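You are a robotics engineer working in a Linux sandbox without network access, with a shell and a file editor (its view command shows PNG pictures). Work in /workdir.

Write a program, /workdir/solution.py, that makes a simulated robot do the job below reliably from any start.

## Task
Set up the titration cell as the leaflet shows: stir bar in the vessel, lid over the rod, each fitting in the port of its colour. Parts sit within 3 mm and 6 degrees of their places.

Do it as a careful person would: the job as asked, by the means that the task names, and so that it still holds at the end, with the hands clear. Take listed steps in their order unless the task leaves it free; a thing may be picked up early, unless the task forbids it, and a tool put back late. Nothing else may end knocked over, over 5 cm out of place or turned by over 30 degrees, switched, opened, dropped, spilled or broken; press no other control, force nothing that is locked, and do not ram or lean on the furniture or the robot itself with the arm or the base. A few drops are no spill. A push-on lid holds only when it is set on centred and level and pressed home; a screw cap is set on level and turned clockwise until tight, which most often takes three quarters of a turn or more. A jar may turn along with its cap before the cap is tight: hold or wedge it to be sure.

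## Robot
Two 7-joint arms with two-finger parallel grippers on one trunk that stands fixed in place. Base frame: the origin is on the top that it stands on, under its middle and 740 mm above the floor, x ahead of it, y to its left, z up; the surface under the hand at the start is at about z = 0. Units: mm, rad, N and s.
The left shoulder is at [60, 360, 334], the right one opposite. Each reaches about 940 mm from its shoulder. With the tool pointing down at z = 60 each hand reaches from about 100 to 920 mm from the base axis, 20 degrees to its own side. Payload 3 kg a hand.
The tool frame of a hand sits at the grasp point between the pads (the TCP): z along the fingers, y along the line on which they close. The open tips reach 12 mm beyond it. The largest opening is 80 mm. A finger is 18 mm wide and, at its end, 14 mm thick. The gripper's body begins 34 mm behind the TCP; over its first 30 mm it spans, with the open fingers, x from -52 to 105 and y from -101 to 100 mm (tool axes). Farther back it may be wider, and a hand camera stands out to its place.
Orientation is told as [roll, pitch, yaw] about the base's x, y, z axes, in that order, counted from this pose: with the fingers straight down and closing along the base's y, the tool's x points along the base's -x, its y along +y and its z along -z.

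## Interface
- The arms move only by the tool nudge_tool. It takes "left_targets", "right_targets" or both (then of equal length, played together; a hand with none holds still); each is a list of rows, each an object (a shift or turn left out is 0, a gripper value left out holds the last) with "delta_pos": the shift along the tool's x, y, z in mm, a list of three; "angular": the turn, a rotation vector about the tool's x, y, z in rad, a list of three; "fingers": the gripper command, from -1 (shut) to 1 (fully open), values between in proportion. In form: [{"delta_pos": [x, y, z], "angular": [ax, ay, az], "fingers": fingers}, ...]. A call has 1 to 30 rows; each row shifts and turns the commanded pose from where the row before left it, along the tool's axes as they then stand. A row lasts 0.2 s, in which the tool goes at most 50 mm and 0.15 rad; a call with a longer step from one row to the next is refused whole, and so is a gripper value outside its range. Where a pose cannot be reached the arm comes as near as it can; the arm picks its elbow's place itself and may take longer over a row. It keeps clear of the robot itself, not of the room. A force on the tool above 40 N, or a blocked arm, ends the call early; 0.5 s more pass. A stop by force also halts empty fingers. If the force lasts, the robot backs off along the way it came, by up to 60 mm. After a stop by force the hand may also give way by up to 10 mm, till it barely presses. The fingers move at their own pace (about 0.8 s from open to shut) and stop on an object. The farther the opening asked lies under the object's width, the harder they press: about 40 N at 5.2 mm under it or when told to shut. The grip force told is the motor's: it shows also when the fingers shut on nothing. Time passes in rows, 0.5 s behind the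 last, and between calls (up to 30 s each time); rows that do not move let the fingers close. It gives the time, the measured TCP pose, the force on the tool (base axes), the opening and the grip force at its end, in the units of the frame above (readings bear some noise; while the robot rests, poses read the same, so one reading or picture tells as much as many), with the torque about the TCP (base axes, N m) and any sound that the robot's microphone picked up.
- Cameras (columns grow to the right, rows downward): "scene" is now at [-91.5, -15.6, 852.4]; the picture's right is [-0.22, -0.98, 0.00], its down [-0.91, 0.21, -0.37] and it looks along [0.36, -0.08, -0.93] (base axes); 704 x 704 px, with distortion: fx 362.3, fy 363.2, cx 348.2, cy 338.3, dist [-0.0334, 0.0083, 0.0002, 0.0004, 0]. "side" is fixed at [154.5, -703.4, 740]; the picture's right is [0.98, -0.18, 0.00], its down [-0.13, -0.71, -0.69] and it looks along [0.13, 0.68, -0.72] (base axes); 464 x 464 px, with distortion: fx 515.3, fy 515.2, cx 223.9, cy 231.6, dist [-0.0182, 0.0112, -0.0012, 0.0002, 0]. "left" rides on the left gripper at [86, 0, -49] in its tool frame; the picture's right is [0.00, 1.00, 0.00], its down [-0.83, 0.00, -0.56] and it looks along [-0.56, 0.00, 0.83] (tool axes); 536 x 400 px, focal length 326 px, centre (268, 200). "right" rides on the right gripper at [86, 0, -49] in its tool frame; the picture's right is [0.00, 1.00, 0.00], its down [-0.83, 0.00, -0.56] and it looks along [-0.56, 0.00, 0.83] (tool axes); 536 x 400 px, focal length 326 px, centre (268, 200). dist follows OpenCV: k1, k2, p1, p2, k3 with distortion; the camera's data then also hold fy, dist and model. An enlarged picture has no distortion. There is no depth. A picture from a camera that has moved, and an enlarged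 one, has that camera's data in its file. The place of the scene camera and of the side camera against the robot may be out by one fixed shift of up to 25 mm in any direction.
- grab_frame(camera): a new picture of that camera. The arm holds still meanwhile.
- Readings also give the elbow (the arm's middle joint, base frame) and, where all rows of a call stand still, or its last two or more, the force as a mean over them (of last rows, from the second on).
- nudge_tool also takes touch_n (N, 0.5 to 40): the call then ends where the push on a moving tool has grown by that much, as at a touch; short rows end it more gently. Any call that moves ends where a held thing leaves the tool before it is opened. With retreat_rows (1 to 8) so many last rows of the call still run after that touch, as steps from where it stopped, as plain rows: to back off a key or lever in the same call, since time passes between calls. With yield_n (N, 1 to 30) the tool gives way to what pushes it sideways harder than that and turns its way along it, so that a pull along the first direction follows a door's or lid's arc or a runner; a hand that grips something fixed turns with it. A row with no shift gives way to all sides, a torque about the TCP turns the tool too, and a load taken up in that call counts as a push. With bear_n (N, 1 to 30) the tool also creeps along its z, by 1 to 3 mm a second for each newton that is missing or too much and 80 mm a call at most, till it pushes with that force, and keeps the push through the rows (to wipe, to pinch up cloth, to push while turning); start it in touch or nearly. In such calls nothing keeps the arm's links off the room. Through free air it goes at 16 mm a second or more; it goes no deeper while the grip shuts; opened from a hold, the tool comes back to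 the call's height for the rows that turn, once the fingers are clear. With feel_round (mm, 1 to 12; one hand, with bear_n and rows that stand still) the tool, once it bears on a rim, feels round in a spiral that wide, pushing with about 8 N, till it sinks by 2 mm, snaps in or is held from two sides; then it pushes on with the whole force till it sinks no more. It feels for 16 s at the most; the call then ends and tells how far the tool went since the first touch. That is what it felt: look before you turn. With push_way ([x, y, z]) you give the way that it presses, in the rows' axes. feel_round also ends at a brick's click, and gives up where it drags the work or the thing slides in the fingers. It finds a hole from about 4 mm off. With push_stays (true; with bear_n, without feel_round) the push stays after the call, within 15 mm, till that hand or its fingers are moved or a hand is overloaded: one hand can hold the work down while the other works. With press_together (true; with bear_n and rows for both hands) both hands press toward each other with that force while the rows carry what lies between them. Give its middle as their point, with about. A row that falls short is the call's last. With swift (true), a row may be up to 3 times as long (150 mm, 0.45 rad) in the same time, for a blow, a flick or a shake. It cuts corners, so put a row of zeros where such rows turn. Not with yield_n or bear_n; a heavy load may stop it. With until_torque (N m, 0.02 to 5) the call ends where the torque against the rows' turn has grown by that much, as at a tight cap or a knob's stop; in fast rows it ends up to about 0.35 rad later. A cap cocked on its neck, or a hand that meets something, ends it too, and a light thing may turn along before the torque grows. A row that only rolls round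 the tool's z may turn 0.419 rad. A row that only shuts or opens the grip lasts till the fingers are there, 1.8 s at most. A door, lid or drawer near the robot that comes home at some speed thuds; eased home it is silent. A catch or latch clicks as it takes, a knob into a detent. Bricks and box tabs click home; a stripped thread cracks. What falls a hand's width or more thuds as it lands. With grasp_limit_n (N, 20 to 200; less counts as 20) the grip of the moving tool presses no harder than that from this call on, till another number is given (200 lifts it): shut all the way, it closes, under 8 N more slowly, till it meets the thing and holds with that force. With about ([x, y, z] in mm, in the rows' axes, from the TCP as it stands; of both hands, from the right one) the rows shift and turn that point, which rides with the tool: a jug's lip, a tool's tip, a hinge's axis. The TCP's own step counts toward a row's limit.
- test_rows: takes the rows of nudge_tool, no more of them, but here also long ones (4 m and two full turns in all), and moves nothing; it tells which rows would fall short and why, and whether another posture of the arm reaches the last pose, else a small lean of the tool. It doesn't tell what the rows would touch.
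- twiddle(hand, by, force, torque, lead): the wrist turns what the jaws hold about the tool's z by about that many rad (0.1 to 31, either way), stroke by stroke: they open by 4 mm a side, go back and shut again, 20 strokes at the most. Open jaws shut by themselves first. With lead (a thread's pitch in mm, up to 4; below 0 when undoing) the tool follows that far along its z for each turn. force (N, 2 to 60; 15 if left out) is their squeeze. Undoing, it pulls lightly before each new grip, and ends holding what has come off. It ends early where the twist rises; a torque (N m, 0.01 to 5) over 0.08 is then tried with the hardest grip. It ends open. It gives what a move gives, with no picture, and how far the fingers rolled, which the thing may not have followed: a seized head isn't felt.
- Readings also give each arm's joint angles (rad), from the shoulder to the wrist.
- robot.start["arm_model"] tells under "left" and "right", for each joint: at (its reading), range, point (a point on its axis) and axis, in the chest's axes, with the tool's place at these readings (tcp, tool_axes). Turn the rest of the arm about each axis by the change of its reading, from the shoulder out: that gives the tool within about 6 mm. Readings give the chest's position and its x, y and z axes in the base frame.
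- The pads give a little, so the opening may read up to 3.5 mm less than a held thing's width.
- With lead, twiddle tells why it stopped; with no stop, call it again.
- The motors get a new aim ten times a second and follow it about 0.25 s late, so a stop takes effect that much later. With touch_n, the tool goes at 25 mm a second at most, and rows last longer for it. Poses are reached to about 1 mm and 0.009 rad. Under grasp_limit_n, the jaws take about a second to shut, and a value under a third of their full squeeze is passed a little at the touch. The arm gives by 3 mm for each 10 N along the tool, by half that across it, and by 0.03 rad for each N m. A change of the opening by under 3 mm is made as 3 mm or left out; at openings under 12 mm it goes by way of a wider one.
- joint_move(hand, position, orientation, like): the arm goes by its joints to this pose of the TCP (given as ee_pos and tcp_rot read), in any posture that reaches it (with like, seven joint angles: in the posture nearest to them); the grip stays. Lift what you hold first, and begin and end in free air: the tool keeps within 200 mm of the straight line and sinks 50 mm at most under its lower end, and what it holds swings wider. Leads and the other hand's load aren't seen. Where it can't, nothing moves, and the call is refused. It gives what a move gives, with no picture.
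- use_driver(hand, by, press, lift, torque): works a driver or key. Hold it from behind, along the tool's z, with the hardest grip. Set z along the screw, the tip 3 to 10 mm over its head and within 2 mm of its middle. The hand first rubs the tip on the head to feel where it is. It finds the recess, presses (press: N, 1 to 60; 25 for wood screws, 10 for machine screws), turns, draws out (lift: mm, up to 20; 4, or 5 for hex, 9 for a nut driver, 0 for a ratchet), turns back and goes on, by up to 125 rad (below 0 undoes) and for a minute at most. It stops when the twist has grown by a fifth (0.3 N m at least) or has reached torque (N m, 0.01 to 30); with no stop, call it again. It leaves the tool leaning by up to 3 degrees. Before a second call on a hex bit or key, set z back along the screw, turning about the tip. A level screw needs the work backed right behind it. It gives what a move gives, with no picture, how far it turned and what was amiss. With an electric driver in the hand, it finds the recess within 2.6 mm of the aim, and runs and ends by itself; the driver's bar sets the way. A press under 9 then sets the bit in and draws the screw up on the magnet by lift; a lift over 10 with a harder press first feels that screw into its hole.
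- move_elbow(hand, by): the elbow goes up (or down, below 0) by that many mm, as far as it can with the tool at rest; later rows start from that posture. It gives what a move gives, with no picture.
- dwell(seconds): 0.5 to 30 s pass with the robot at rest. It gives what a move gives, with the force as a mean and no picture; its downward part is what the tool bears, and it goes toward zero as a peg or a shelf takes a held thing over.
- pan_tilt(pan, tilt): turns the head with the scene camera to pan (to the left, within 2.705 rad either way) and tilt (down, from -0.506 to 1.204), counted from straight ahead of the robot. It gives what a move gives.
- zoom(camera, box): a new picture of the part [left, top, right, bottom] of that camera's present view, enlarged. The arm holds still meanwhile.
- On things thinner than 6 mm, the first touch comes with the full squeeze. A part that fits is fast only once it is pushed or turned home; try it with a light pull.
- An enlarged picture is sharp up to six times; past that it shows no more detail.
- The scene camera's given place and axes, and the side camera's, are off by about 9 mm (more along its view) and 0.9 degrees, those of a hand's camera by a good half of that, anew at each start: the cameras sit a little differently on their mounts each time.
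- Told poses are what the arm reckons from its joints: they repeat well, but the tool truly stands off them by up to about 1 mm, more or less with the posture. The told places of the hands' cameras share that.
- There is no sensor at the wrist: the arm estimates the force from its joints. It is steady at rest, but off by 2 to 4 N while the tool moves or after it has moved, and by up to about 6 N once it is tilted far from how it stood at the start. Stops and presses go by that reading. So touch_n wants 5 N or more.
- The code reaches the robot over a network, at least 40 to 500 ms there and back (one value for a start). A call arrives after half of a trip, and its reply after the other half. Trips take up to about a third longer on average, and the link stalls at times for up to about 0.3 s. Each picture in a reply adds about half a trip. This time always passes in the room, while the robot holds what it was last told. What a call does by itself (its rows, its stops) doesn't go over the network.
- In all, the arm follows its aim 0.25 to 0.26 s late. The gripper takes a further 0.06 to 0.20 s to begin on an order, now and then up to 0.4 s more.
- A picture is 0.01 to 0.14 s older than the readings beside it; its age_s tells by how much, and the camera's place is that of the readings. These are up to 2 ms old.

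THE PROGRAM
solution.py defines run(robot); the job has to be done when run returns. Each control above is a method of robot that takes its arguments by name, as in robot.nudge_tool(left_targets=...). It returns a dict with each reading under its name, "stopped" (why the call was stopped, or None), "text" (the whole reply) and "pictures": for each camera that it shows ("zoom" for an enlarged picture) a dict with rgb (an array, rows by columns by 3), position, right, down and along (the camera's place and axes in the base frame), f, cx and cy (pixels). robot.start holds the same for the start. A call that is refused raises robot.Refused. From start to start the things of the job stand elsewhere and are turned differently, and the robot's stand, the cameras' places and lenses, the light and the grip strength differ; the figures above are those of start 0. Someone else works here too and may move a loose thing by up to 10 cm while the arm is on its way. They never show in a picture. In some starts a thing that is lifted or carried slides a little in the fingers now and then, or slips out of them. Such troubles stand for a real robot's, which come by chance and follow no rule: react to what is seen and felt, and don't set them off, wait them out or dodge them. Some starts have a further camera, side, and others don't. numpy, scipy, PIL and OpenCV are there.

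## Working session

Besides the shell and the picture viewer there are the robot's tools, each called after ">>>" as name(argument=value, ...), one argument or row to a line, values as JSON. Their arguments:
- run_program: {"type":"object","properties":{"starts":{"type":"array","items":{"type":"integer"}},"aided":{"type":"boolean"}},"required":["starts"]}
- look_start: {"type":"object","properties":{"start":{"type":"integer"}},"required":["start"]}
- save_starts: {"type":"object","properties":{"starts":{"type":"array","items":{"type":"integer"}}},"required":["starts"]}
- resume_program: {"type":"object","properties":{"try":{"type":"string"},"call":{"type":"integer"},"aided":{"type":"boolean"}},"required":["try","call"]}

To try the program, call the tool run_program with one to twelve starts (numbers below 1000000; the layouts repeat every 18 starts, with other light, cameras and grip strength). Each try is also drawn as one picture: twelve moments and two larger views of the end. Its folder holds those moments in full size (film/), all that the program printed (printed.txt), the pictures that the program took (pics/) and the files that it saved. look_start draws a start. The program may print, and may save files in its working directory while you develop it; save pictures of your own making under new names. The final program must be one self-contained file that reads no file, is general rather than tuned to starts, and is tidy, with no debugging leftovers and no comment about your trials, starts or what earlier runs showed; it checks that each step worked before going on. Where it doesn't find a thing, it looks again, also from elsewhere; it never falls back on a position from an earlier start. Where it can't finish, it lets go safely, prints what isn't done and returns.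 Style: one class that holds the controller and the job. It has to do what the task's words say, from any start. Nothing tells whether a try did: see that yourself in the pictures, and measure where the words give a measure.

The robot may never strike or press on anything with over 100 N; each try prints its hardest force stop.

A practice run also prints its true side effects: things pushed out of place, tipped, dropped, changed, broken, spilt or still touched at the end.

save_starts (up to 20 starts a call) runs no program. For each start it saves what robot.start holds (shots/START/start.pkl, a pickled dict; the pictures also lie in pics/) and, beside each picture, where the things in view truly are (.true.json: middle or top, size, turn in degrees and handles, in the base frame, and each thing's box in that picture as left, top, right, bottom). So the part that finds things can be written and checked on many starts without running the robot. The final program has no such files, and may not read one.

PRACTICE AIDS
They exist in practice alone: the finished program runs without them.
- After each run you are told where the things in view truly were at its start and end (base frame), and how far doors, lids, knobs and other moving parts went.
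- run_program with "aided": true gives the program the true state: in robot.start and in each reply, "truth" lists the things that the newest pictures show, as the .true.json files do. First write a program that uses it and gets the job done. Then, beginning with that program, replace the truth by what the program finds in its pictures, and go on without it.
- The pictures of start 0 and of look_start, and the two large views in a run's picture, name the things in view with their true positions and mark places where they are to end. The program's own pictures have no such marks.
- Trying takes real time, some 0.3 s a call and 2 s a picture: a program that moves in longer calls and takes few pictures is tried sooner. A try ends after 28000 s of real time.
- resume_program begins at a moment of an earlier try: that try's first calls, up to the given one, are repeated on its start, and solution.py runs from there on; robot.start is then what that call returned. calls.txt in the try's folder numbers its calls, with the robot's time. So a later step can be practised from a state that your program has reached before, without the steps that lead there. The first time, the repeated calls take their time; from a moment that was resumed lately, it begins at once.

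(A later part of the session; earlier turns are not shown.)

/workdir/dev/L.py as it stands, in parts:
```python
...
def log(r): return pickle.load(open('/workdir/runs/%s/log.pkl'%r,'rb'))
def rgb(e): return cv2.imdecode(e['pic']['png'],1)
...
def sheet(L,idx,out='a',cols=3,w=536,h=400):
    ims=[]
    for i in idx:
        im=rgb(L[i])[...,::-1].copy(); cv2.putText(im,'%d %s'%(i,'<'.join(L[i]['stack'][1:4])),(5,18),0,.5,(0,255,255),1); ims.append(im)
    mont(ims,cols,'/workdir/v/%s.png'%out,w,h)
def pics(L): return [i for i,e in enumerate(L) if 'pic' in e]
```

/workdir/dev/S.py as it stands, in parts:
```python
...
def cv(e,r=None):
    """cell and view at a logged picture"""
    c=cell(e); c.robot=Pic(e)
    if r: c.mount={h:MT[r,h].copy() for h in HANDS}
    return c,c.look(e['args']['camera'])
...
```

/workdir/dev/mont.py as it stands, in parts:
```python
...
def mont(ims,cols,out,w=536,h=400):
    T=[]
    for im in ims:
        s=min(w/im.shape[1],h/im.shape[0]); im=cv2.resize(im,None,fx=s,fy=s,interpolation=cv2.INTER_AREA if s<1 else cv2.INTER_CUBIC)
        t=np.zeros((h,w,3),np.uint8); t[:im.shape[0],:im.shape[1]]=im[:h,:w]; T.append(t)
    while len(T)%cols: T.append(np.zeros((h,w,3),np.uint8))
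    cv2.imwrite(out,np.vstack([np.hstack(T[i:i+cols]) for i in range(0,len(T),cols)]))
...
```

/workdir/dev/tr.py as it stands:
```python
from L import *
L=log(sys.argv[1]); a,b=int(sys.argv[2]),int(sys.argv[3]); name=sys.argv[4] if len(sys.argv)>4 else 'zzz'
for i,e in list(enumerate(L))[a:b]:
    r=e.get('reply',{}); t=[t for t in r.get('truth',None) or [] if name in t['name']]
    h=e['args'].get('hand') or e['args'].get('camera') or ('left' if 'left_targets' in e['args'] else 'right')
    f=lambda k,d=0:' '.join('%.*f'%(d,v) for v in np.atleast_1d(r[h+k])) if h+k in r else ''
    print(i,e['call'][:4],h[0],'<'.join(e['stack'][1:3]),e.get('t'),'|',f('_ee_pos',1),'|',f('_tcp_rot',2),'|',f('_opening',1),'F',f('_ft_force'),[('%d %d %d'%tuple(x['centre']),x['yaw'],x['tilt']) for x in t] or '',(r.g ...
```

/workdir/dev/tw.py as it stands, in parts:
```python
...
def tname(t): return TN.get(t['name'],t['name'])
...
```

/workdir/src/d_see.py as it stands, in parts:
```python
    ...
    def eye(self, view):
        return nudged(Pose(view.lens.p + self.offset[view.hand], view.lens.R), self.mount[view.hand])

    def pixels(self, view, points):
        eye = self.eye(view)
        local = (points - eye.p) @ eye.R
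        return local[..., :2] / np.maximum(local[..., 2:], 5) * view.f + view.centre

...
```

>>> run_program(
  starts=[126,127,128,129,130,131,132,133,134,135,136,137],
  aided=true,
)

```text
start 126: the program ran to its end; ended at 640 s after 378 calls; force stops 0; side effects: none; picture: runs/025_start126/film.png
truly, at the start (base frame, mm): cell stand middle [249.0, -35.0, 70.0], turned -105.0 degrees; titration vessel middle [397.0, 10.0, 43.0], turned 157.0 degrees; long stir bar middle [457.0, 176.0, 5.0], turned -99.0 degrees; cell lid middle [146.0, 184.0, 19.0], turned -161.0 degrees; electrode sleeve middle [214.0, -216.0, 98.0], turned -69.0 degrees; glass electrode middle [270.0, -366.0, 79.0], turned -69.0 degrees; dosing tip middle [242.0, -291.0, 81.0], turned -69.0 degrees; temperature probe middle [256.0, -328.0, 83.0], turned -69.0 degrees; drying tube middle [285.0, -403.0, 117.0], turned -69.0 degrees; port stopper middle [228.0, -253.0, 107.0], turned -69.0 degrees; leaflet middle [580.0, -74.0, 133.0], turned -87.0 degrees; fitting holder middle [249.0, -310.0, 49.0], turned -69.0 degrees; slotted carrier middle [273.0, -525.0, 18.0], turned -90.0 degrees; keeper disc middle [418.0, -525.0, 12.0], turned -90.0 degrees
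truly, at the end (base frame, mm): cell stand middle [264.0, -99.0, 70.0], turned -106.0 degrees; titration vessel middle [252.0, -95.0, 67.0], turned 157.0 degrees; long stir bar middle [252.0, -95.0, 33.0], turned -105.0 degrees; cell lid middle [267.0, -99.0, 121.0], turned -106.0 degrees; electrode sleeve middle [276.0, -101.0, 121.0], turned -153.0 degrees; glass electrode middle [276.0, -101.0, 115.0], turned -30.0 degrees; dosing tip middle [266.0, -74.0, 105.0], turned -26.0 degrees; temperature probe middle [253.0, -119.0, 107.0], turned 165.0 degrees; drying tube middle [237.0, -75.0, 140.0], turned -123.0 degrees; port stopper middle [228.0, -103.0, 131.0], turned -32.0 degrees
search stand call 36
calib stand False [0. 0.]
calib holder False [0. 0.]
calib lid False [0. 0.]
bar 3.9 -2 true 4.9 -4
bar 2.8 -2 true 3.3 -4
bar 1.1 2 true 0.4 1
search temperature probe call 247
temperature probe: the temperature probe is not where it was
search temperature probe call 256
temperature probe: the temperature probe is not where it was
slid temperature probe False [ 0.3 -0.   2.5] [ 0. -5.  0.] call 272
lower temperature probe 2 False call 281
temperature probe: the temperature probe does not go down into its place
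The cell is set up.
t 640.4 calls 378 pics 98 cpu 102

start 127: the program ran to its end; ended at 518 s after 293 calls; force stops 0; side effects: none; picture: runs/025_start127/film.png
truly, at the start (base frame, mm): cell stand middle [402.0, 312.0, 70.0], turned -121.0 degrees; titration vessel middle [202.0, 300.0, 43.0], turned 165.0 degrees; long stir bar middle [508.0, 553.0, 5.0], turned 59.0 degrees; cell lid middle [281.0, 498.0, 19.0], turned 119.0 degrees; electrode sleeve middle [198.0, 148.0, 98.0], turned -104.0 degrees; glass electrode middle [159.0, -8.0, 79.0], turned -104.0 degrees; dosing tip middle [178.0, 70.0, 81.0], turned -104.0 degrees; temperature probe middle [168.0, 31.0, 83.0], turned -104.0 degrees; drying tube middle [149.0, -46.0, 117.0], turned -104.0 degrees; port stopper middle [188.0, 109.0, 107.0], turned -104.0 degrees; leaflet middle [613.0, 223.0, 133.0], turned -88.0 degrees
truly, at the end (base frame, mm): cell stand middle [402.0, 312.0, 70.0], turned -121.0 degrees; titration vessel middle [391.0, 319.0, 67.0], turned 115.0 degrees; long stir bar middle [391.0, 318.0, 33.0], turned 58.0 degrees; cell lid middle [404.0, 311.0, 121.0], turned -122.0 degrees; electrode sleeve middle [412.0, 305.0, 121.0], turned -63.0 degrees; glass electrode middle [412.0, 305.0, 114.0], turned -77.0 degrees; dosing tip middle [411.0, 335.0, 105.0], turned -131.0 degrees; temperature probe middle [386.0, 295.0, 107.0], turned -46.0 degrees; drying tube middle [382.0, 342.0, 140.0], turned 27.0 degrees; port stopper middle [367.0, 317.0, 131.0], turned 18.0 degrees
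search vessel call 65
vessel: the vessel is not where it was
bar 0.9 1 true 1.5 0
The cell is set up.
t 517.7 calls 293 pics 79 cpu 85

start 128: the program ran to its end; ended at 450 s after 272 calls; force stops 0; side effects: none; picture: runs/025_start128/film.png
truly, at the start (base frame, mm): cell stand middle [336.0, 75.0, 70.0], turned -73.0 degrees; titration vessel middle [371.0, -78.0, 43.0], turned 58.0 degrees; long stir bar middle [394.0, 236.0, 5.0], turned 91.0 degrees; cell lid middle [172.0, 237.0, 19.0], turned 21.0 degrees; electrode sleeve middle [246.0, -73.0, 98.0], turned -110.0 degrees; glass electrode middle [191.0, -224.0, 79.0], turned -110.0 degrees; dosing tip middle [219.0, -149.0, 81.0], turned -110.0 degrees; temperature probe middle [205.0, -186.0, 83.0], turned -110.0 degrees; drying tube middle [178.0, -262.0, 117.0], turned -110.0 degrees; port stopper middle [232.0, -111.0, 107.0], turned -110.0 degrees; leaflet middle [599.0, -128.0, 133.0], turned -91.0 degrees; fitting holder middle [212.0, -168.0, 49.0], turned -110.0 degrees; keeper disc middle [418.0, -525.0, 12.0], turned -90.0 degrees
truly, at the end (base frame, mm): cell stand middle [336.0, 75.0, 70.0], turned -73.0 degrees; titration vessel middle [325.0, 70.0, 67.0], turned 151.0 degrees; long stir bar middle [325.0, 71.0, 33.0], turned 109.0 degrees; cell lid middle [339.0, 75.0, 121.0], turned -72.0 degrees; electrode sleeve middle [349.0, 78.0, 121.0], turned 179.0 degrees; glass electrode middle [349.0, 78.0, 114.0], turned -43.0 degrees; dosing tip middle [325.0, 95.0, 105.0], turned -136.0 degrees; temperature probe middle [339.0, 50.0, 107.0], turned -41.0 degrees; drying tube middle [301.0, 78.0, 140.0], turned -86.0 degrees; port stopper middle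 [310.0, 50.0, 131.0], turned 68.0 degrees
bar 0.4 0 true 1.0 1
The cell is set up.
t 450.2 calls 272 pics 76 cpu 79

start 129: the program ran to its end; ended at 571 s after 351 calls; force stops 0; side effects: none; picture: runs/025_start129/film.png
truly, at the start (base frame, mm): cell stand middle [400.0, -61.0, 70.0], turned -156.0 degrees; titration vessel middle [416.0, 239.0, 43.0], turned 66.0 degrees; long stir bar middle [195.0, 210.0, 5.0], turned 20.0 degrees; cell lid middle [190.0, 405.0, 19.0], turned 175.0 degrees; electrode sleeve middle [170.0, 42.0, 98.0], turned -87.0 degrees; glass electrode middle [179.0, -117.0, 79.0], turned -87.0 degrees; dosing tip middle [174.0, -37.0, 81.0], turned -87.0 degrees; temperature probe middle [176.0, -77.0, 83.0], turned -87.0 degrees; drying tube middle [181.0, -157.0, 117.0], turned -87.0 degrees; port stopper middle [172.0, 3.0, 107.0], turned -87.0 degrees; leaflet middle [618.0, 78.0, 133.0], turned -92.0 degrees; keeper disc middle [418.0, -425.0, 12.0], turned -90.0 degrees
truly, at the end (base frame, mm): cell stand middle [321.0, -77.0, 70.0], turned -159.0 degrees; titration vessel middle [317.0, -66.0, 67.0], turned 56.0 degrees; long stir bar middle [318.0, -66.0, 33.0], turned 22.0 degrees; cell lid middle [322.0, -80.0, 121.0], turned -158.0 degrees; electrode sleeve middle [326.0, -89.0, 121.0], turned -38.0 degrees; glass electrode middle [326.0, -89.0, 114.0], turned 141.0 degrees; dosing tip middle [341.0, -65.0, 105.0], turned -114.0 degrees; temperature probe middle [297.0, -81.0, 107.0], turned -143.0 degrees; drying tube middle [323.0, -41.0, 140.0], turned -9.0 degrees; port stopper middle [295.0, -52.0, 131.0], turned -62.0 degrees
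search stand call 37
calib stand False [0. 0.]
calib holder True [-0.25 -0.77]
vessel: the place for the vessel is not where it was
bar 12.8 -0 true 13.2 0
bar 3.2 2 true 3.5 1
bar 1.6 2 true 2.6 1
lower lid 3 True call 192
The cell is set up.
t 570.5 calls 351 pics 93 cpu 91

start 130: the program ran to its end; ended at 464 s after 271 calls; force stops 0; side effects: none; picture: runs/025_start130/film.png
truly, at the start (base frame, mm): cell stand middle [408.0, 224.0, 70.0], turned 58.0 degrees; titration vessel middle [166.0, 515.0, 43.0], turned 152.0 degrees; long stir bar middle [158.0, 675.0, 5.0], turned -1.0 degrees; cell lid middle [324.0, 493.0, 19.0], turned -138.0 degrees; electrode sleeve middle [236.0, 327.0, 98.0], turned -91.0 degrees; glass electrode middle [232.0, 167.0, 79.0], turned -91.0 degrees; dosing tip middle [234.0, 247.0, 81.0], turned -91.0 degrees; temperature probe middle [233.0, 207.0, 83.0], turned -91.0 degrees; drying tube middle [232.0, 127.0, 117.0], turned -91.0 degrees; port stopper middle [235.0, 287.0, 107.0], turned -91.0 degrees; leaflet middle [619.0, 394.0, 133.0], turned -91.0 degrees; keeper disc middle [418.0, -125.0, 12.0], turned -90.0 degrees
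truly, at the end (base frame, mm): cell stand middle [408.0, 224.0, 70.0], turned 58.0 degrees; titration vessel middle [419.0, 218.0, 67.0], turned 59.0 degrees; long stir bar middle [419.0, 218.0, 33.0], turned 58.0 degrees; cell lid middle [406.0, 225.0, 121.0], turned 57.0 degrees; electrode sleeve middle [397.0, 231.0, 121.0], turned -78.0 degrees; glass electrode middle [397.0, 231.0, 114.0], turned 102.0 degrees; dosing tip middle [399.0, 201.0, 105.0], turned -153.0 degrees; temperature probe middle [424.0, 242.0, 107.0], turned -78.0 degrees; drying tube middle [427.0, 194.0, 140.0], turned -151.0 degrees; port stopper middle [443.0, 219.0, 131.0], turned 131.0 degrees
bar 0.6 2 true 0.9 0
The cell is set up.
t 463.9 calls 271 pics 76 cpu 118

start 131: the program ran to its end; ended at 485 s after 265 calls; force stops 0; side effects: none; picture: runs/025_start131/film.png
truly, at the start (base frame, mm): cell stand middle [409.0, -1.0, 70.0], turned 48.0 degrees; titration vessel middle [381.0, 205.0, 43.0], turned 90.0 degrees; long stir bar middle [306.0, 193.0, 5.0], turned 22.0 degrees; cell lid middle [182.0, 179.0, 19.0], turned -117.0 degrees; electrode sleeve middle [172.0, -52.0, 98.0], turned -98.0 degrees; glass electrode middle [150.0, -210.0, 79.0], turned -98.0 degrees; dosing tip middle [161.0, -131.0, 81.0], turned -98.0 degrees; temperature probe middle [156.0, -171.0, 83.0], turned -98.0 degrees; drying tube middle [145.0, -250.0, 117.0], turned -98.0 degrees; port stopper middle [167.0, -91.0, 107.0], turned -98.0 degrees; leaflet middle [622.0, -50.0, 133.0], turned -90.0 degrees; keeper disc middle [418.0, -525.0, 12.0], turned -90.0 degrees; slotted carrier middle [273.0, -525.0, 18.0], turned -90.0 degrees; fitting holder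 middle [159.0, -151.0, 49.0], turned -98.0 degrees
truly, at the end (base frame, mm): cell stand middle [409.0, -1.0, 70.0], turned 48.0 degrees; titration vessel middle [419.0, -9.0, 67.0], turned -56.0 degrees; long stir bar middle [420.0, -10.0, 33.0], turned 50.0 degrees; cell lid middle [408.0, 0.0, 121.0], turned 48.0 degrees; electrode sleeve middle [401.0, 7.0, 121.0], turned 136.0 degrees; glass electrode middle [401.0, 7.0, 114.0], turned -87.0 degrees; dosing tip middle [398.0, -23.0, 105.0], turned -92.0 degrees; temperature probe middle [429.0, 13.0, 107.0], turned -56.0 degrees; drying tube middle [424.0, -34.0, 140.0], turned -147.0 degrees; port stopper middle [443.0, -12.0, 131.0], turned -37.0 degrees
bar 1.3 3 true 1.7 2
The cell is set up.
t 484.5 calls 265 pics 76 cpu 88

start 132: the program ran to its end; ended at 634 s after 322 calls; force stops 0; side effects: none; picture: runs/025_start132/film.png
truly, at the start (base frame, mm): cell stand middle [315.0, 126.0, 70.0], turned -126.0 degrees; titration vessel middle [459.0, 354.0, 43.0], turned 89.0 degrees; long stir bar middle [162.0, 136.0, 5.0], turned 172.0 degrees; cell lid middle [265.0, 440.0, 19.0], turned -164.0 degrees; electrode sleeve middle [256.0, -7.0, 98.0], turned -88.0 degrees; glass electrode middle [261.0, -167.0, 79.0], turned -88.0 degrees; dosing tip middle [259.0, -87.0, 81.0], turned -88.0 degrees; temperature probe middle [260.0, -127.0, 83.0], turned -88.0 degrees; drying tube middle [263.0, -207.0, 117.0], turned -88.0 degrees; port stopper middle [257.0, -47.0, 107.0], turned -88.0 degrees; leaflet middle [582.0, -35.0, 133.0], turned -95.0 degrees; fitting holder middle [259.0, -107.0, 49.0], turned -88.0 degrees; keeper disc middle [418.0, -425.0, 12.0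], turned -90.0 degrees
truly, at the end (base frame, mm): cell stand middle [315.0, 126.0, 70.0], turned -126.0 degrees; titration vessel middle [304.0, 132.0, 67.0], turned 22.0 degrees; long stir bar middle [303.0, 132.0, 33.0], turned 54.0 degrees; cell lid middle [316.0, 124.0, 121.0], turned -125.0 degrees; electrode sleeve middle [324.0, 118.0, 121.0], turned 145.0 degrees; glass electrode middle [324.0, 118.0, 114.0], turned -21.0 degrees; dosing tip middle [324.0, 148.0, 105.0], turned -91.0 degrees; temperature probe middle [296.0, 109.0, 107.0], turned -95.0 degrees; drying tube middle [296.0, 157.0, 140.0], turned 24.0 degrees; port stopper middle [279.0, 133.0, 131.0], turned -159.0 degrees
stir bar: the stir bar slipped out of the fingers
bar 0.9 -0 true 1.0 0
lid: the lid slipped out of the fingers
lid: the lid is not where it was
lower sleeve 3 True call 197
The cell is set up.
t 634.2 calls 322 pics 81 cpu 92

start 133: the program ran to its end; ended at 528 s after 265 calls; force stops 0; side effects: none; picture: runs/025_start133/film.png
truly, at the start (base frame, mm): cell stand middle [308.0, 72.0, 70.0], turned -6.0 degrees; titration vessel middle [29.0, 112.0, 43.0], turned -49.0 degrees; long stir bar middle [463.0, 237.0, 5.0], turned -81.0 degrees; cell lid middle [310.0, 272.0, 19.0], turned 44.0 degrees; electrode sleeve middle [302.0, -100.0, 98.0], turned -67.0 degrees; glass electrode middle [364.0, -247.0, 79.0], turned -67.0 degrees; dosing tip middle [333.0, -174.0, 81.0], turned -67.0 degrees; temperature probe middle [348.0, -211.0, 83.0], turned -67.0 degrees; drying tube middle [379.0, -284.0, 117.0], turned -67.0 degrees; port stopper middle [317.0, -137.0, 107.0], turned -67.0 degrees; leaflet middle [565.0, -38.0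, 133.0], turned -92.0 degrees; fitting holder middle [340.0, -192.0, 49.0], turned -67.0 degrees; keeper disc middle [368.0, -475.0, 12.0], turned -90.0 degrees; leaflet middle [572.0, -640.0, 133.0], turned -90.0 degrees
truly, at the end (base frame, mm): cell stand middle [308.0, 72.0, 70.0], turned -6.0 degrees; titration vessel middle [308.0, 59.0, 67.0], turned -53.0 degrees; long stir bar middle [307.0, 59.0, 33.0], turned -6.0 degrees; cell lid middle [308.0, 74.0, 121.0], turned -6.0 degrees; electrode sleeve middle [310.0, 84.0, 121.0], turned 69.0 degrees; glass electrode middle [310.0, 84.0, 114.0], turned 159.0 degrees; dosing tip middle [284.0, 69.0, 105.0], turned -56.0 degrees; temperature probe middle [331.0, 64.0, 107.0], turned -126.0 degrees; drying tube middle [290.0, 40.0, 140.0], turned -36.0 degrees; port stopper middle [319.0, 37.0, 131.0], turned -64.0 degrees
bar 0.6 -3 true 0.6 0
lower sleeve 3 True call 143
The cell is set up.
t 528.2 calls 265 pics 76 cpu 79

start 134: the program ran to its end; ended at 1119 s after 644 calls; force stops 0; side effects: none; picture: runs/025_start134/film.png
truly, at the start (base frame, mm): cell stand middle [380.0, 46.0, 70.0], turned -98.0 degrees; titration vessel middle [150.0, 65.0, 43.0], turned 38.0 degrees; long stir bar middle [194.0, 282.0, 5.0], turned 6.0 degrees; cell lid middle [343.0, 211.0, 19.0], turned 140.0 degrees; electrode sleeve middle [233.0, -62.0, 98.0], turned -120.0 degrees; glass electrode middle [154.0, -202.0, 79.0], turned -120.0 degrees; dosing tip middle [193.0, -132.0, 81.0], turned -120.0 degrees; temperature probe middle [174.0, -167.0, 83.0], turned -120.0 degrees; drying tube middle [134.0, -236.0, 117.0], turned -120.0 degrees; port stopper middle [213.0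, -97.0, 107.0], turned -120.0 degrees; leaflet middle [593.0, 116.0, 133.0], turned -84.0 degrees; keeper disc middle [418.0, -425.0, 12.0], turned -90.0 degrees; fitting holder middle [183.0, -149.0, 49.0], turned -120.0 degrees; slotted carrier middle [273.0, -425.0, 18.0], turned -90.0 degrees
truly, at the end (base frame, mm): cell stand middle [380.0, 46.0, 70.0], turned -98.0 degrees; titration vessel middle [122.0, 174.0, 36.0], turned 16.0 degrees; long stir bar middle [194.0, 282.0, 5.0], turned 6.0 degrees; cell lid middle [343.0, 211.0, 19.0], turned 140.0 degrees; electrode sleeve middle [233.0, -62.0, 98.0], turned -120.0 degrees; glass electrode middle [154.0, -202.0, 79.0], turned -120.0 degrees; dosing tip middle [193.0, -132.0, 81.0], turned -120.0 degrees; temperature probe middle [174.0, -167.0, 83.0], turned -120.0 degrees; drying tube middle [134.0, -236.0, 117.0], turned -120.0 degrees; port stopper middle [213.0, -97.0, 107.0], turned -120.0 degrees
vessel: the vessel slipped out of the fingers
search vessel call 66
vessel: the vessel is nowhere to be seen
search vessel call 106
vessel: the vessel is nowhere to be seen
search vessel call 144
vessel: the vessel is nowhere to be seen
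search vessel call 183
vessel: the vessel is nowhere to be seen
search vessel call 221
vessel: the vessel is nowhere to be seen
search vessel call 259
vessel: the vessel is nowhere to be seen
search vessel call 300
vessel: the vessel is nowhere to be seen
search vessel call 337
vessel: the vessel is nowhere to be seen
search vessel call 375
vessel: the vessel is nowhere to be seen
search vessel call 413
vessel: the vessel is nowhere to be seen
search vessel call 453
vessel: the vessel is nowhere to be seen
search vessel call 492
vessel: the vessel is nowhere to be seen
search vessel call 531
vessel: the vessel is nowhere to be seen
search vessel call 569
vessel: the vessel is nowhere to be seen
search vessel call 607
vessel: the vessel is nowhere to be seen
giving up on the vessel
The vessel is not in place.
The stir bar is not in place.
The lid is not in place.
The sleeve is not in place.
The stopper is not in place.
The temperature probe is not in place.
The dosing tip is not in place.
The drying tube is not in place.
The electrode is not in place.
t 1118.5 calls 644 pics 202 cpu 223

start 135: the program ran to its end; ended at 506 s after 294 calls; force stops 0; side effects: none; picture: runs/025_start135/film.png
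truly, at the start (base frame, mm): cell stand middle [395.0, 381.0, 70.0], turned 45.0 degrees; titration vessel middle [421.0, 671.0, 43.0], turned 171.0 degrees; long stir bar middle [242.0, 639.0, 5.0], turned -123.0 degrees; cell lid middle [187.0, 504.0, 19.0], turned 122.0 degrees; electrode sleeve middle [211.0, 237.0, 98.0], turned -118.0 degrees; glass electrode middle [137.0, 96.0, 79.0], turned -118.0 degrees; dosing tip middle [174.0, 167.0, 81.0], turned -118.0 degrees; temperature probe middle [156.0, 131.0, 83.0], turned -118.0 degrees; drying tube middle [119.0, 60.0, 117.0], turned -118.0 degrees; port stopper middle [193.0, 202.0, 107.0], turned -118.0 degrees; leaflet middle [622.0, 350.0, 133.0], turned -90.0 degrees; keeper disc middle [418.0, -125.0, 12.0], turned -90.0 degrees; leaflet middle [622.0, -290.0, 133.0], turned -90.0 degrees
truly, at the end (base frame, mm): cell stand middle [395.0, 381.0, 70.0], turned 45.0 degrees; titration vessel middle [404.0, 372.0, 67.0], turned -131.0 degrees; long stir bar middle [404.0, 372.0, 33.0], turned 44.0 degrees; cell lid middle [393.0, 383.0, 121.0], turned 45.0 degrees; electrode sleeve middle [385.0, 389.0, 121.0], turned -180.0 degrees; glass electrode middle [385.0, 389.0, 115.0], turned 89.0 degrees; dosing tip middle [381.0, 361.0, 105.0], turned -145.0 degrees; temperature probe middle [415.0, 394.0, 107.0], turned 58.0 degrees; drying tube middle [407.0, 347.0, 140.0], turned -179.0 degrees; port stopper middle [428.0, 368.0, 131.0], turned 61.0 degrees
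bar 0.8 0 true 0.2 -1
The cell is set up.
t 505.5 calls 294 pics 76 cpu 98

start 136: the program ran to its end; ended at 546 s after 337 calls; force stops 0; side effects: none; picture: runs/025_start136/film.png
truly, at the start (base frame, mm): cell stand middle [224.0, 149.0, 70.0], turned 151.0 degrees; titration vessel middle [441.0, 148.0, 43.0], turned 111.0 degrees; long stir bar middle [371.0, 424.0, 5.0], turned 172.0 degrees; cell lid middle [205.0, 343.0, 19.0], turned -46.0 degrees; electrode sleeve middle [131.0, -46.0, 98.0], turned -57.0 degrees; glass electrode middle [218.0, -180.0, 79.0], turned -57.0 degrees; dosing tip middle [175.0, -113.0, 81.0], turned -57.0 degrees; temperature probe middle [196.0, -147.0, 83.0], turned -57.0 degrees; drying tube middle [240.0, -214.0, 117.0], turned -57.0 degrees; port stopper middle [153.0, -80.0, 107.0], turned -57.0 degrees; leaflet middle [620.0, 94.0, 133.0], turned -90.0 degrees
truly, at the end (base frame, mm): cell stand middle [224.0, 149.0, 70.0], turned 151.0 degrees; titration vessel middle [231.0, 160.0, 67.0], turned -37.0 degrees; long stir bar middle [231.0, 161.0, 33.0], turned 151.0 degrees; cell lid middle [224.0, 147.0, 121.0], turned 151.0 degrees; electrode sleeve middle [220.0, 138.0, 121.0], turned -149.0 degrees; glass electrode middle [220.0, 139.0, 114.0], turned -163.0 degrees; dosing tip middle [248.0, 142.0, 105.0], turned -9.0 degrees; temperature probe middle [207.0, 165.0, 107.0], turned 47.0 degrees; drying tube middle [253.0, 171.0, 140.0], turned -89.0 degrees; port stopper middle [228.0, 185.0, 131.0], turned -89.0 degrees
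bar 0.9 0 true 1.1 0
lid: the fingers cannot come down beside the lid
The cell is set up.
t 545.7 calls 337 pics 90 cpu 107

start 137: the program ran to its end; ended at 1255 s after 749 calls; force stops 0; side effects: none; picture: runs/025_start137/film.png
truly, at the start (base frame, mm): cell stand middle [247.0, 61.0, 70.0], turned -78.0 degrees; titration vessel middle [404.0, 79.0, 43.0], turned -171.0 degrees; long stir bar middle [430.0, 200.0, 5.0], turned -114.0 degrees; cell lid middle [388.0, 365.0, 19.0], turned 168.0 degrees; electrode sleeve middle [291.0, -74.0, 98.0], turned -60.0 degrees; glass electrode middle [372.0, -212.0, 79.0], turned -60.0 degrees; dosing tip middle [331.0, -143.0, 81.0], turned -60.0 degrees; temperature probe middle [352.0, -177.0, 83.0], turned -60.0 degrees; drying tube middle [392.0, -246.0, 117.0], turned -60.0 degrees; port stopper middle [311.0, -108.0, 107.0], turned -60.0 degrees; leaflet middle [606.0, 3.0, 133.0], turned -86.0 degrees; leaflet middle [621.0, -590.0, 133.0], turned -90.0 degrees
truly, at the end (base frame, mm): cell stand middle [247.0, 61.0, 70.0], turned -78.0 degrees; titration vessel middle [235.0, 58.0, 67.0], turned -157.0 degrees; long stir bar middle [236.0, 60.0, 33.0], turned -75.0 degrees; cell lid middle [250.0, 62.0, 121.0], turned -77.0 degrees; electrode sleeve middle [260.0, 64.0, 121.0], turned -175.0 degrees; glass electrode middle [372.0, -212.0, 79.0], turned -60.0 degrees; dosing tip middle [402.0, 75.0, 7.0], turned 107.0 degrees; temperature probe middle [248.0, 37.0, 107.0], turned 164.0 degrees; drying tube middle [392.0, -246.0, 117.0], turned -60.0 degrees; port stopper middle [219.0, 40.0, 131.0], turned -158.0 degrees
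bar 12.4 42 true 12.6 42
bar 2.0 39 true 1.9 40
bar 4.6 27 true 5.6 26
bar 3.8 13 true 3.2 12
bar 1.4 1 true 2.6 2
slid dosing tip False [ 0.   0.  16.4] [0. 0. 0.] call 289
slid dosing tip False [ 0.   0.  12.7] [0. 0. 0.] call 293
slid dosing tip False [0. 0. 0.] [0. 0. 0.] call 295
dosing tip: the dosing tip slid in the fingers
search dosing tip call 309
dosing tip: the dosing tip is not where it was
dosing tip: the dosing tip slipped out of the fingers
search dosing tip call 330
dosing tip: the dosing tip is nowhere to be seen
search dosing tip call 370
dosing tip: the dosing tip is nowhere to be seen
search dosing tip call 403
dosing tip: the dosing tip is nowhere to be seen
search dosing tip call 439
dosing tip: the dosing tip is nowhere to be seen
search dosing tip call 469
dosing tip: the dosing tip is nowhere to be seen
search dosing tip call 505
dosing tip: the dosing tip is nowhere to be seen
search dosing tip call 536
dosing tip: the dosing tip is nowhere to be seen
search dosing tip call 569
dosing tip: the dosing tip is nowhere to be seen
search dosing tip call 599
dosing tip: the dosing tip is nowhere to be seen
search dosing tip call 629
dosing tip: the dosing tip is nowhere to be seen
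search dosing tip call 659
dosing tip: the dosing tip is nowhere to be seen
search dosing tip call 689
dosing tip: the dosing tip is nowhere to be seen
search dosing tip call 720
dosing tip: the dosing tip is nowhere to be seen
giving up on the dosing tip
The dosing tip is not in place.
The drying tube is not in place.
The electrode is not in place.
t 1254.7 calls 749 pics 240 cpu 258
```

```bash
cd /workdir/dev; python3 tr.py 025_start134 52 67 "vessel" | cut -c1-200; echo; python3 tr.py 025_start137 283 331 "dosing" | cut -c1-200; python3 - <<'E'
from L import *
L=log('025_start137'); sheet(L,[i for i in pics(L) if 286<i<330][:12],'a',cols=4,w=402,h=300)
E
```

```text
52 join r reach<calibrate 96.3 | 342.4 52.5 239.5 | 0.00 0.30 0.00 | 80.1 F 0 -0 -1 [('150 65 43', 38.0, 0)]   
53 grab r calibrate<calibrate 96.3 |  |  |  F  [('150 65 43', 38.0, 0)]   
54 nudg r take<install 120.1 | 342.8 52.7 239.6 | 0.00 0.30 0.00 | 80.1 F 0 0 -1 [('150 65 43', 38.0, 0)]   
55 join r reach<come_above 121.6 | 150.0 65.4 230.1 | -0.00 -0.00 0.52 | 80.1 F 0 -1 0 [('150 65 43', 38.0, 0)]   
56 grab r close_in<take 121.6 |  |  |  F  [('150 65 43', 38.0, 0)]   
57 nudg r close_in<take 123.3 | 149.3 64.6 129.6 | -0.00 0.00 0.52 | 80.1 F -1 0 -0 [('150 65 43', 38.0, 0)]   
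58 grab r close_in<take 123.3 |  |  |  F  [('150 65 43', 38.0, 0)]   
59 nudg r close_in<take 124.2 | 149.3 65.4 130.1 | 0.00 0.00 0.52 | 80.1 F -1 0 -0 [('150 65 43', 38.0, 0)]   
60 nudg r take<install 127.2 | 149.5 65.0 70.0 | 0.00 0.00 0.52 | 80.1 F 1 -1 0 [('150 65 43', 38.0, 0)]   
61 nudg r take<install 128.8 | 149.5 65.0 70.1 | -0.00 -0.00 0.52 | 71.1 F 1 -1 0 [('150 65 43', 38.0, 0)]   
62 nudg r withdraw<take 131.3 | 149.1 64.6 198.6 | 0.00 -0.01 0.52 | 1.3 F -0 -1 -2 [('122 174 36', 16.0, 90)] stopped in row 9 (right hand): the held thing left the tool; the comma  
63 nudg r take<install 133.8 | 149.1 64.6 198.5 | 0.00 -0.00 0.52 | 79.9 F -0 -1 -1 [('122 174 36', 16.0, 90)]   
64 join r reach<come_above 134.8 | 149.5 65.0 230.4 | 0.00 -0.01 0.52 | 79.9 F 1 -0 -2 [('122 174 36', 16.0, 90)]   
65 grab r close_in<take 134.8 |  |  |  F  [('122 174 36', 16.0, 90)]   
66 join r reach<look_at 136.6 | 114.0 44.3 241.4 | -0.00 0.25 0.52 | 79.9 F -1 -1 -1 [('122 174 36', 16.0, 90)]   

283 grab l close_in<take 467.9 |  |  |  F  [('331 -143 81', -60.0, 0)]   
284 nudg l close_in<take 469.1 | 332.5 -143.0 182.9 | -0.00 0.00 2.35 | 25.9 F -2 2 0 [('331 -143 81', -60.0, 0)]   
285 nudg l take<install 472.2 | 332.2 -143.4 123.0 | -0.00 0.00 2.35 | 25.9 F 0 -0 1 [('331 -143 81', -60.0, 0)]   
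286 nudg l take<install 473.5 | 332.3 -143.4 123.1 | -0.00 0.00 2.35 | 13.7 F 0 -1 1 [('331 -143 81', -60.0, 0)]   
287 nudg l withdraw<take 475.8 | 331.3 -143.1 242.8 | -0.00 0.00 2.35 | 3.3 F -1 -0 -1 [('332 -143 171', -68.0, 3)]   
288 grab l take<install 475.8 |  |  |  F  [('332 -143 171', -68.0, 3)]   
289 join r reach<come_above 478.1 | 338.6 -360.0 742.9 | -0.00 0.21 0.00 | 0.0 F 0 1 0 [('332 -143 171', -68.0, 3)]   
290 join l reach<come_above 480.1 | 266.7 -143.3 388.0 | -0.13 -0.00 2.87 | 3.3 F -0 -3 -0 [('269 -134 317', -39.0, 8)]   
291 join l reach<come_above 482.6 | 332.0 -143.3 259.4 | -0.01 0.00 -2.10 | 3.3 F -0 -1 2 [('332 -143 187', 37.0, 3)]   
292 grab l close_in<put 482.6 |  |  |  F  [('332 -143 188', 37.0, 3)]   
293 nudg l close_in<put 484.2 | 332.3 -143.5 242.8 | -0.00 0.00 -2.10 | 3.3 F -1 1 0 [('332 -143 171', 37.0, 3)]   
294 grab l close_in<put 484.2 |  |  |  F  [('332 -143 171', 37.0, 3)]   
295 nudg l close_in<put 485.7 | 332.2 -143.4 242.8 | -0.00 0.00 -2.10 | 3.3 F -1 1 0 [('332 -143 171', 37.0, 3)]   
296 nudg l lower<lower 491.4 | 332.8 -143.5 154.1 | -0.00 0.00 -2.10 | 3.3 F -2 1 4 [('333 -142 82', 37.0, 4)] stopped in row 25 (left hand): the force on the tool changed by as muc  
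297 nudg l put<set_aside 492.4 | 332.8 -143.5 154.1 | -0.00 0.00 -2.10 | 23.3 F -2 1 3 [('333 -144 81', 37.0, 5)]   
298 nudg l put<set_aside 494.3 | 332.1 -143.0 213.7 | -0.00 0.00 -2.10 | 23.3 F 0 -2 -2 [('333 -144 81', 37.0, 5)]   
299 grab l put<set_aside 494.3 |  |  |  F  [('333 -144 81', 37.0, 5)]   
300 nudg l put<set_aside 495.6 | 332.1 -143.1 213.9 | -0.00 0.00 -2.10 | 0.0 F 0 -2 -2 [('333 -144 81', 37.0, 5)]   
301 nudg l withdraw<put 497.1 | 332.9 -142.8 259.3 | -0.00 0.00 -2.10 | 0.0 F 0 -1 -2 [('333 -144 81', 37.0, 5)]   
302 nudg l take<install 500.6 | 332.9 -143.0 259.1 | -0.00 0.00 -2.10 | 25.9 F 0 -1 -2 [('333 -144 81', 37.0, 5)]   
303 join r reach<come_above 501.5 | 338.6 -360.0 742.9 | -0.00 0.21 0.00 | 0.0 F 0 1 0 [('333 -144 81', 37.0, 5)]   
304 join l reach<come_above 502.5 | 333.0 -143.6 243.0 | -0.00 0.00 -2.10 | 25.9 F -0 0 1 [('333 -144 81', 37.0, 5)]   
305 grab l close_in<take 502.5 |  |  |  F  [('333 -144 81', 37.0, 5)]   
306 nudg l close_in<take 504.2 | 332.7 -142.9 183.5 | -0.00 0.00 -2.10 | 25.9 F -1 0 2 [('333 -144 81', 37.0, 5)]   
307 grab l close_in<take 504.2 |  |  |  F  [('333 -144 81', 37.0, 5)]   
308 nudg l withdraw<close_in 506.1 | 332.1 -142.8 243.0 | -0.00 0.00 -2.10 | 25.9 F 1 -1 -0 [('333 -144 81', 37.0, 5)]   
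309 join r reach<look_at 507.6 | 338.6 -360.0 742.9 | -0.00 0.21 0.00 | 0.0 F 0 1 0 [('333 -144 81', 37.0, 5)]   
310 join l reach<look_at 508.9 | 382.4 -56.4 322.2 | 0.00 -0.00 -2.10 | 25.9 F -1 -2 -0 [('333 -144 81', 37.0, 5)]   
311 grab l look_at<search 508.9 |  |  |  F  [('333 -144 81', 37.0, 5)]   
312 nudg l take<install 512.5 | 382.3 -56.8 322.3 | -0.00 0.00 -2.10 | 25.9 F -0 -2 0 [('333 -144 81', 37.0, 5)]   
313 join r reach<come_above 513.3 | 338.6 -359.9 742.9 | -0.00 0.21 0.00 | 0.0 F 0 1 0 [('333 -144 81', 37.0, 5)]   
314 join l reach<come_above 515.2 | 332.0 -142.1 243.1 | -0.00 0.00 -1.58 | 25.9 F -1 -0 1 [('333 -144 81', 37.0, 5)]   
315 grab l close_in<take 515.2 |  |  |  F  [('333 -144 81', 37.0, 5)]   
316 nudg l close_in<take 516.8 | 332.3 -142.0 183.4 | -0.00 0.00 -1.58 | 25.9 F -2 -1 0 [('333 -144 81', 37.0, 5)]   
317 grab l close_in<take 516.8 |  |  |  F  [('333 -144 81', 37.0, 5)]   
318 nudg l close_in<take 518.0 | 332.4 -142.1 183.1 | -0.00 0.00 -1.58 | 25.9 F -2 -1 1 [('333 -144 81', 37.0, 5)]   
319 nudg l take<install 521.1 | 332.5 -142.1 122.7 | -0.00 0.00 -1.58 | 25.9 F 1 -1 1 [('333 -144 81', 37.0, 5)]   
320 nudg l take<install 522.2 | 332.4 -142.1 122.7 | -0.00 0.00 -1.57 | 14.1 F -1 -1 2 [('332 -144 82', 35.0, 4)]   
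321 nudg l withdraw<take 524.5 | 331.8 -141.5 242.9 | -0.00 0.00 -1.57 | 14.1 F -1 1 -1 [('332 -144 202', 35.0, 4)]   
322 grab l take<install 524.5 |  |  |  F  [('332 -144 203', 35.0, 4)]   
323 join r reach<come_above 526.0 | 338.6 -360.1 742.9 | -0.00 0.21 0.00 | 0.0 F 0 1 0 [('332 -144 202', 35.0, 4)]   
324 join l reach<come_above 528.7 | 477.5 93.3 334.1 | 0.01 -0.12 -2.14 | 14.1 F -3 -1 -0 [('474 87 294', 2.0, 11)]   
325 join l reach<come_above 530.4 | 417.2 73.0 323.8 | 0.01 -0.09 -2.62 | 0.0 F -0 0 1 [('402 74 8', 106.0, 91)] stopped (left hand): the held thing left the tool; the commanded pose   
326 nudg l take<install 533.7 | 417.9 73.6 324.1 | 0.01 -0.09 -2.62 | 25.9 F -1 0 1 [('402 75 7', 107.0, 90)]   
327 join r reach<come_above 534.6 | 338.6 -360.1 742.9 | -0.00 0.21 0.00 | 0.0 F 1 -0 0 [('402 75 7', 107.0, 90)]   
328 join l reach<come_above 536.9 | 331.7 -141.5 243.6 | 0.00 -0.00 -3.14 | 25.9 F -2 0 1 [('402 75 7', 107.0, 90)]   
329 grab l close_in<take 536.9 |  |  |  F  [('402 75 7', 107.0, 90)]   
330 join r reach<look_at 539.1 | 338.6 -360.0 742.9 | -0.00 0.21 0.00 | 0.0 F 0 1 1 [('402 75 7', 107.0, 90)]   
```

View /workdir/v/a.png

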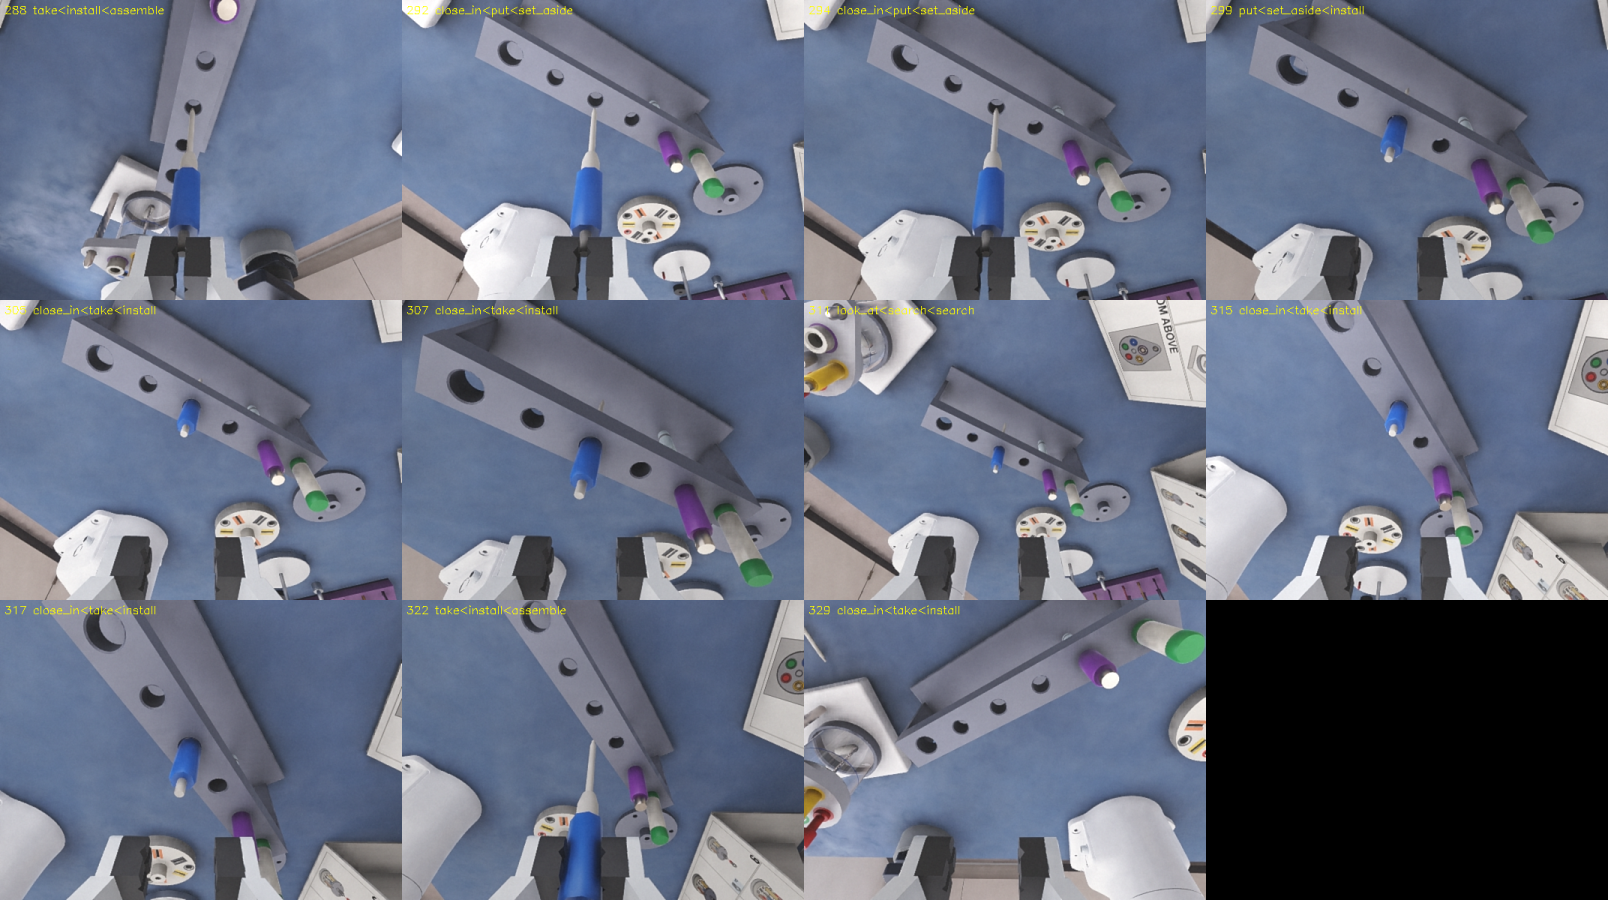

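```bash
cd /workdir/dev; cat > z5.py <<'E'
from S import *
# crops of a lying thing in logged pictures
r,name=sys.argv[1:3]; a,b=int(sys.argv[3]),int(sys.argv[4]); L=log(r); ims=[]; t=None
for i,e in enumerate(L):
    for x in e.get('reply',{}).get('truth',None) or []:
        if tname(x)==name: t=x
    if a<=i<b and 'pic' in e and t:
        c,v=cv(e); p=c.pixels(v,np.array(t['centre'])); d=np.linalg.norm(c.eye(v).p-t['centre'])
        if 20<p[0]<516 and 20<p[1]<380:
            h=85*326/d; k=130/h
            o=cv2.warpAffine(np.uint8(v.rgb[...,::-1]-10),np.array([[k,0,-k*(p[0]-h)],[0,k,-k*(p[1]-h)]]),(260,260),flags=cv2.INTER_CUBIC)
            cv2.putText(o,'%d d%.0f'%(i,d),(3,14),0,.45,(0,255,255),1); ims.append(o)
print(t,len(ims)); mont(ims[:18],6,'/workdir/v/a.png',260,260)
E
python3 z5.py 025_start134 vessel 63 180
```

```text
{'name': 'titration vessel', 'centre': [122.0, 174.0, 36.0], 'size': [72.0, 72.0, 85.0], 'yaw': 16.0, 'tilt': 90, 'foot_top_z': [-13.0, 85.0]} 12
```

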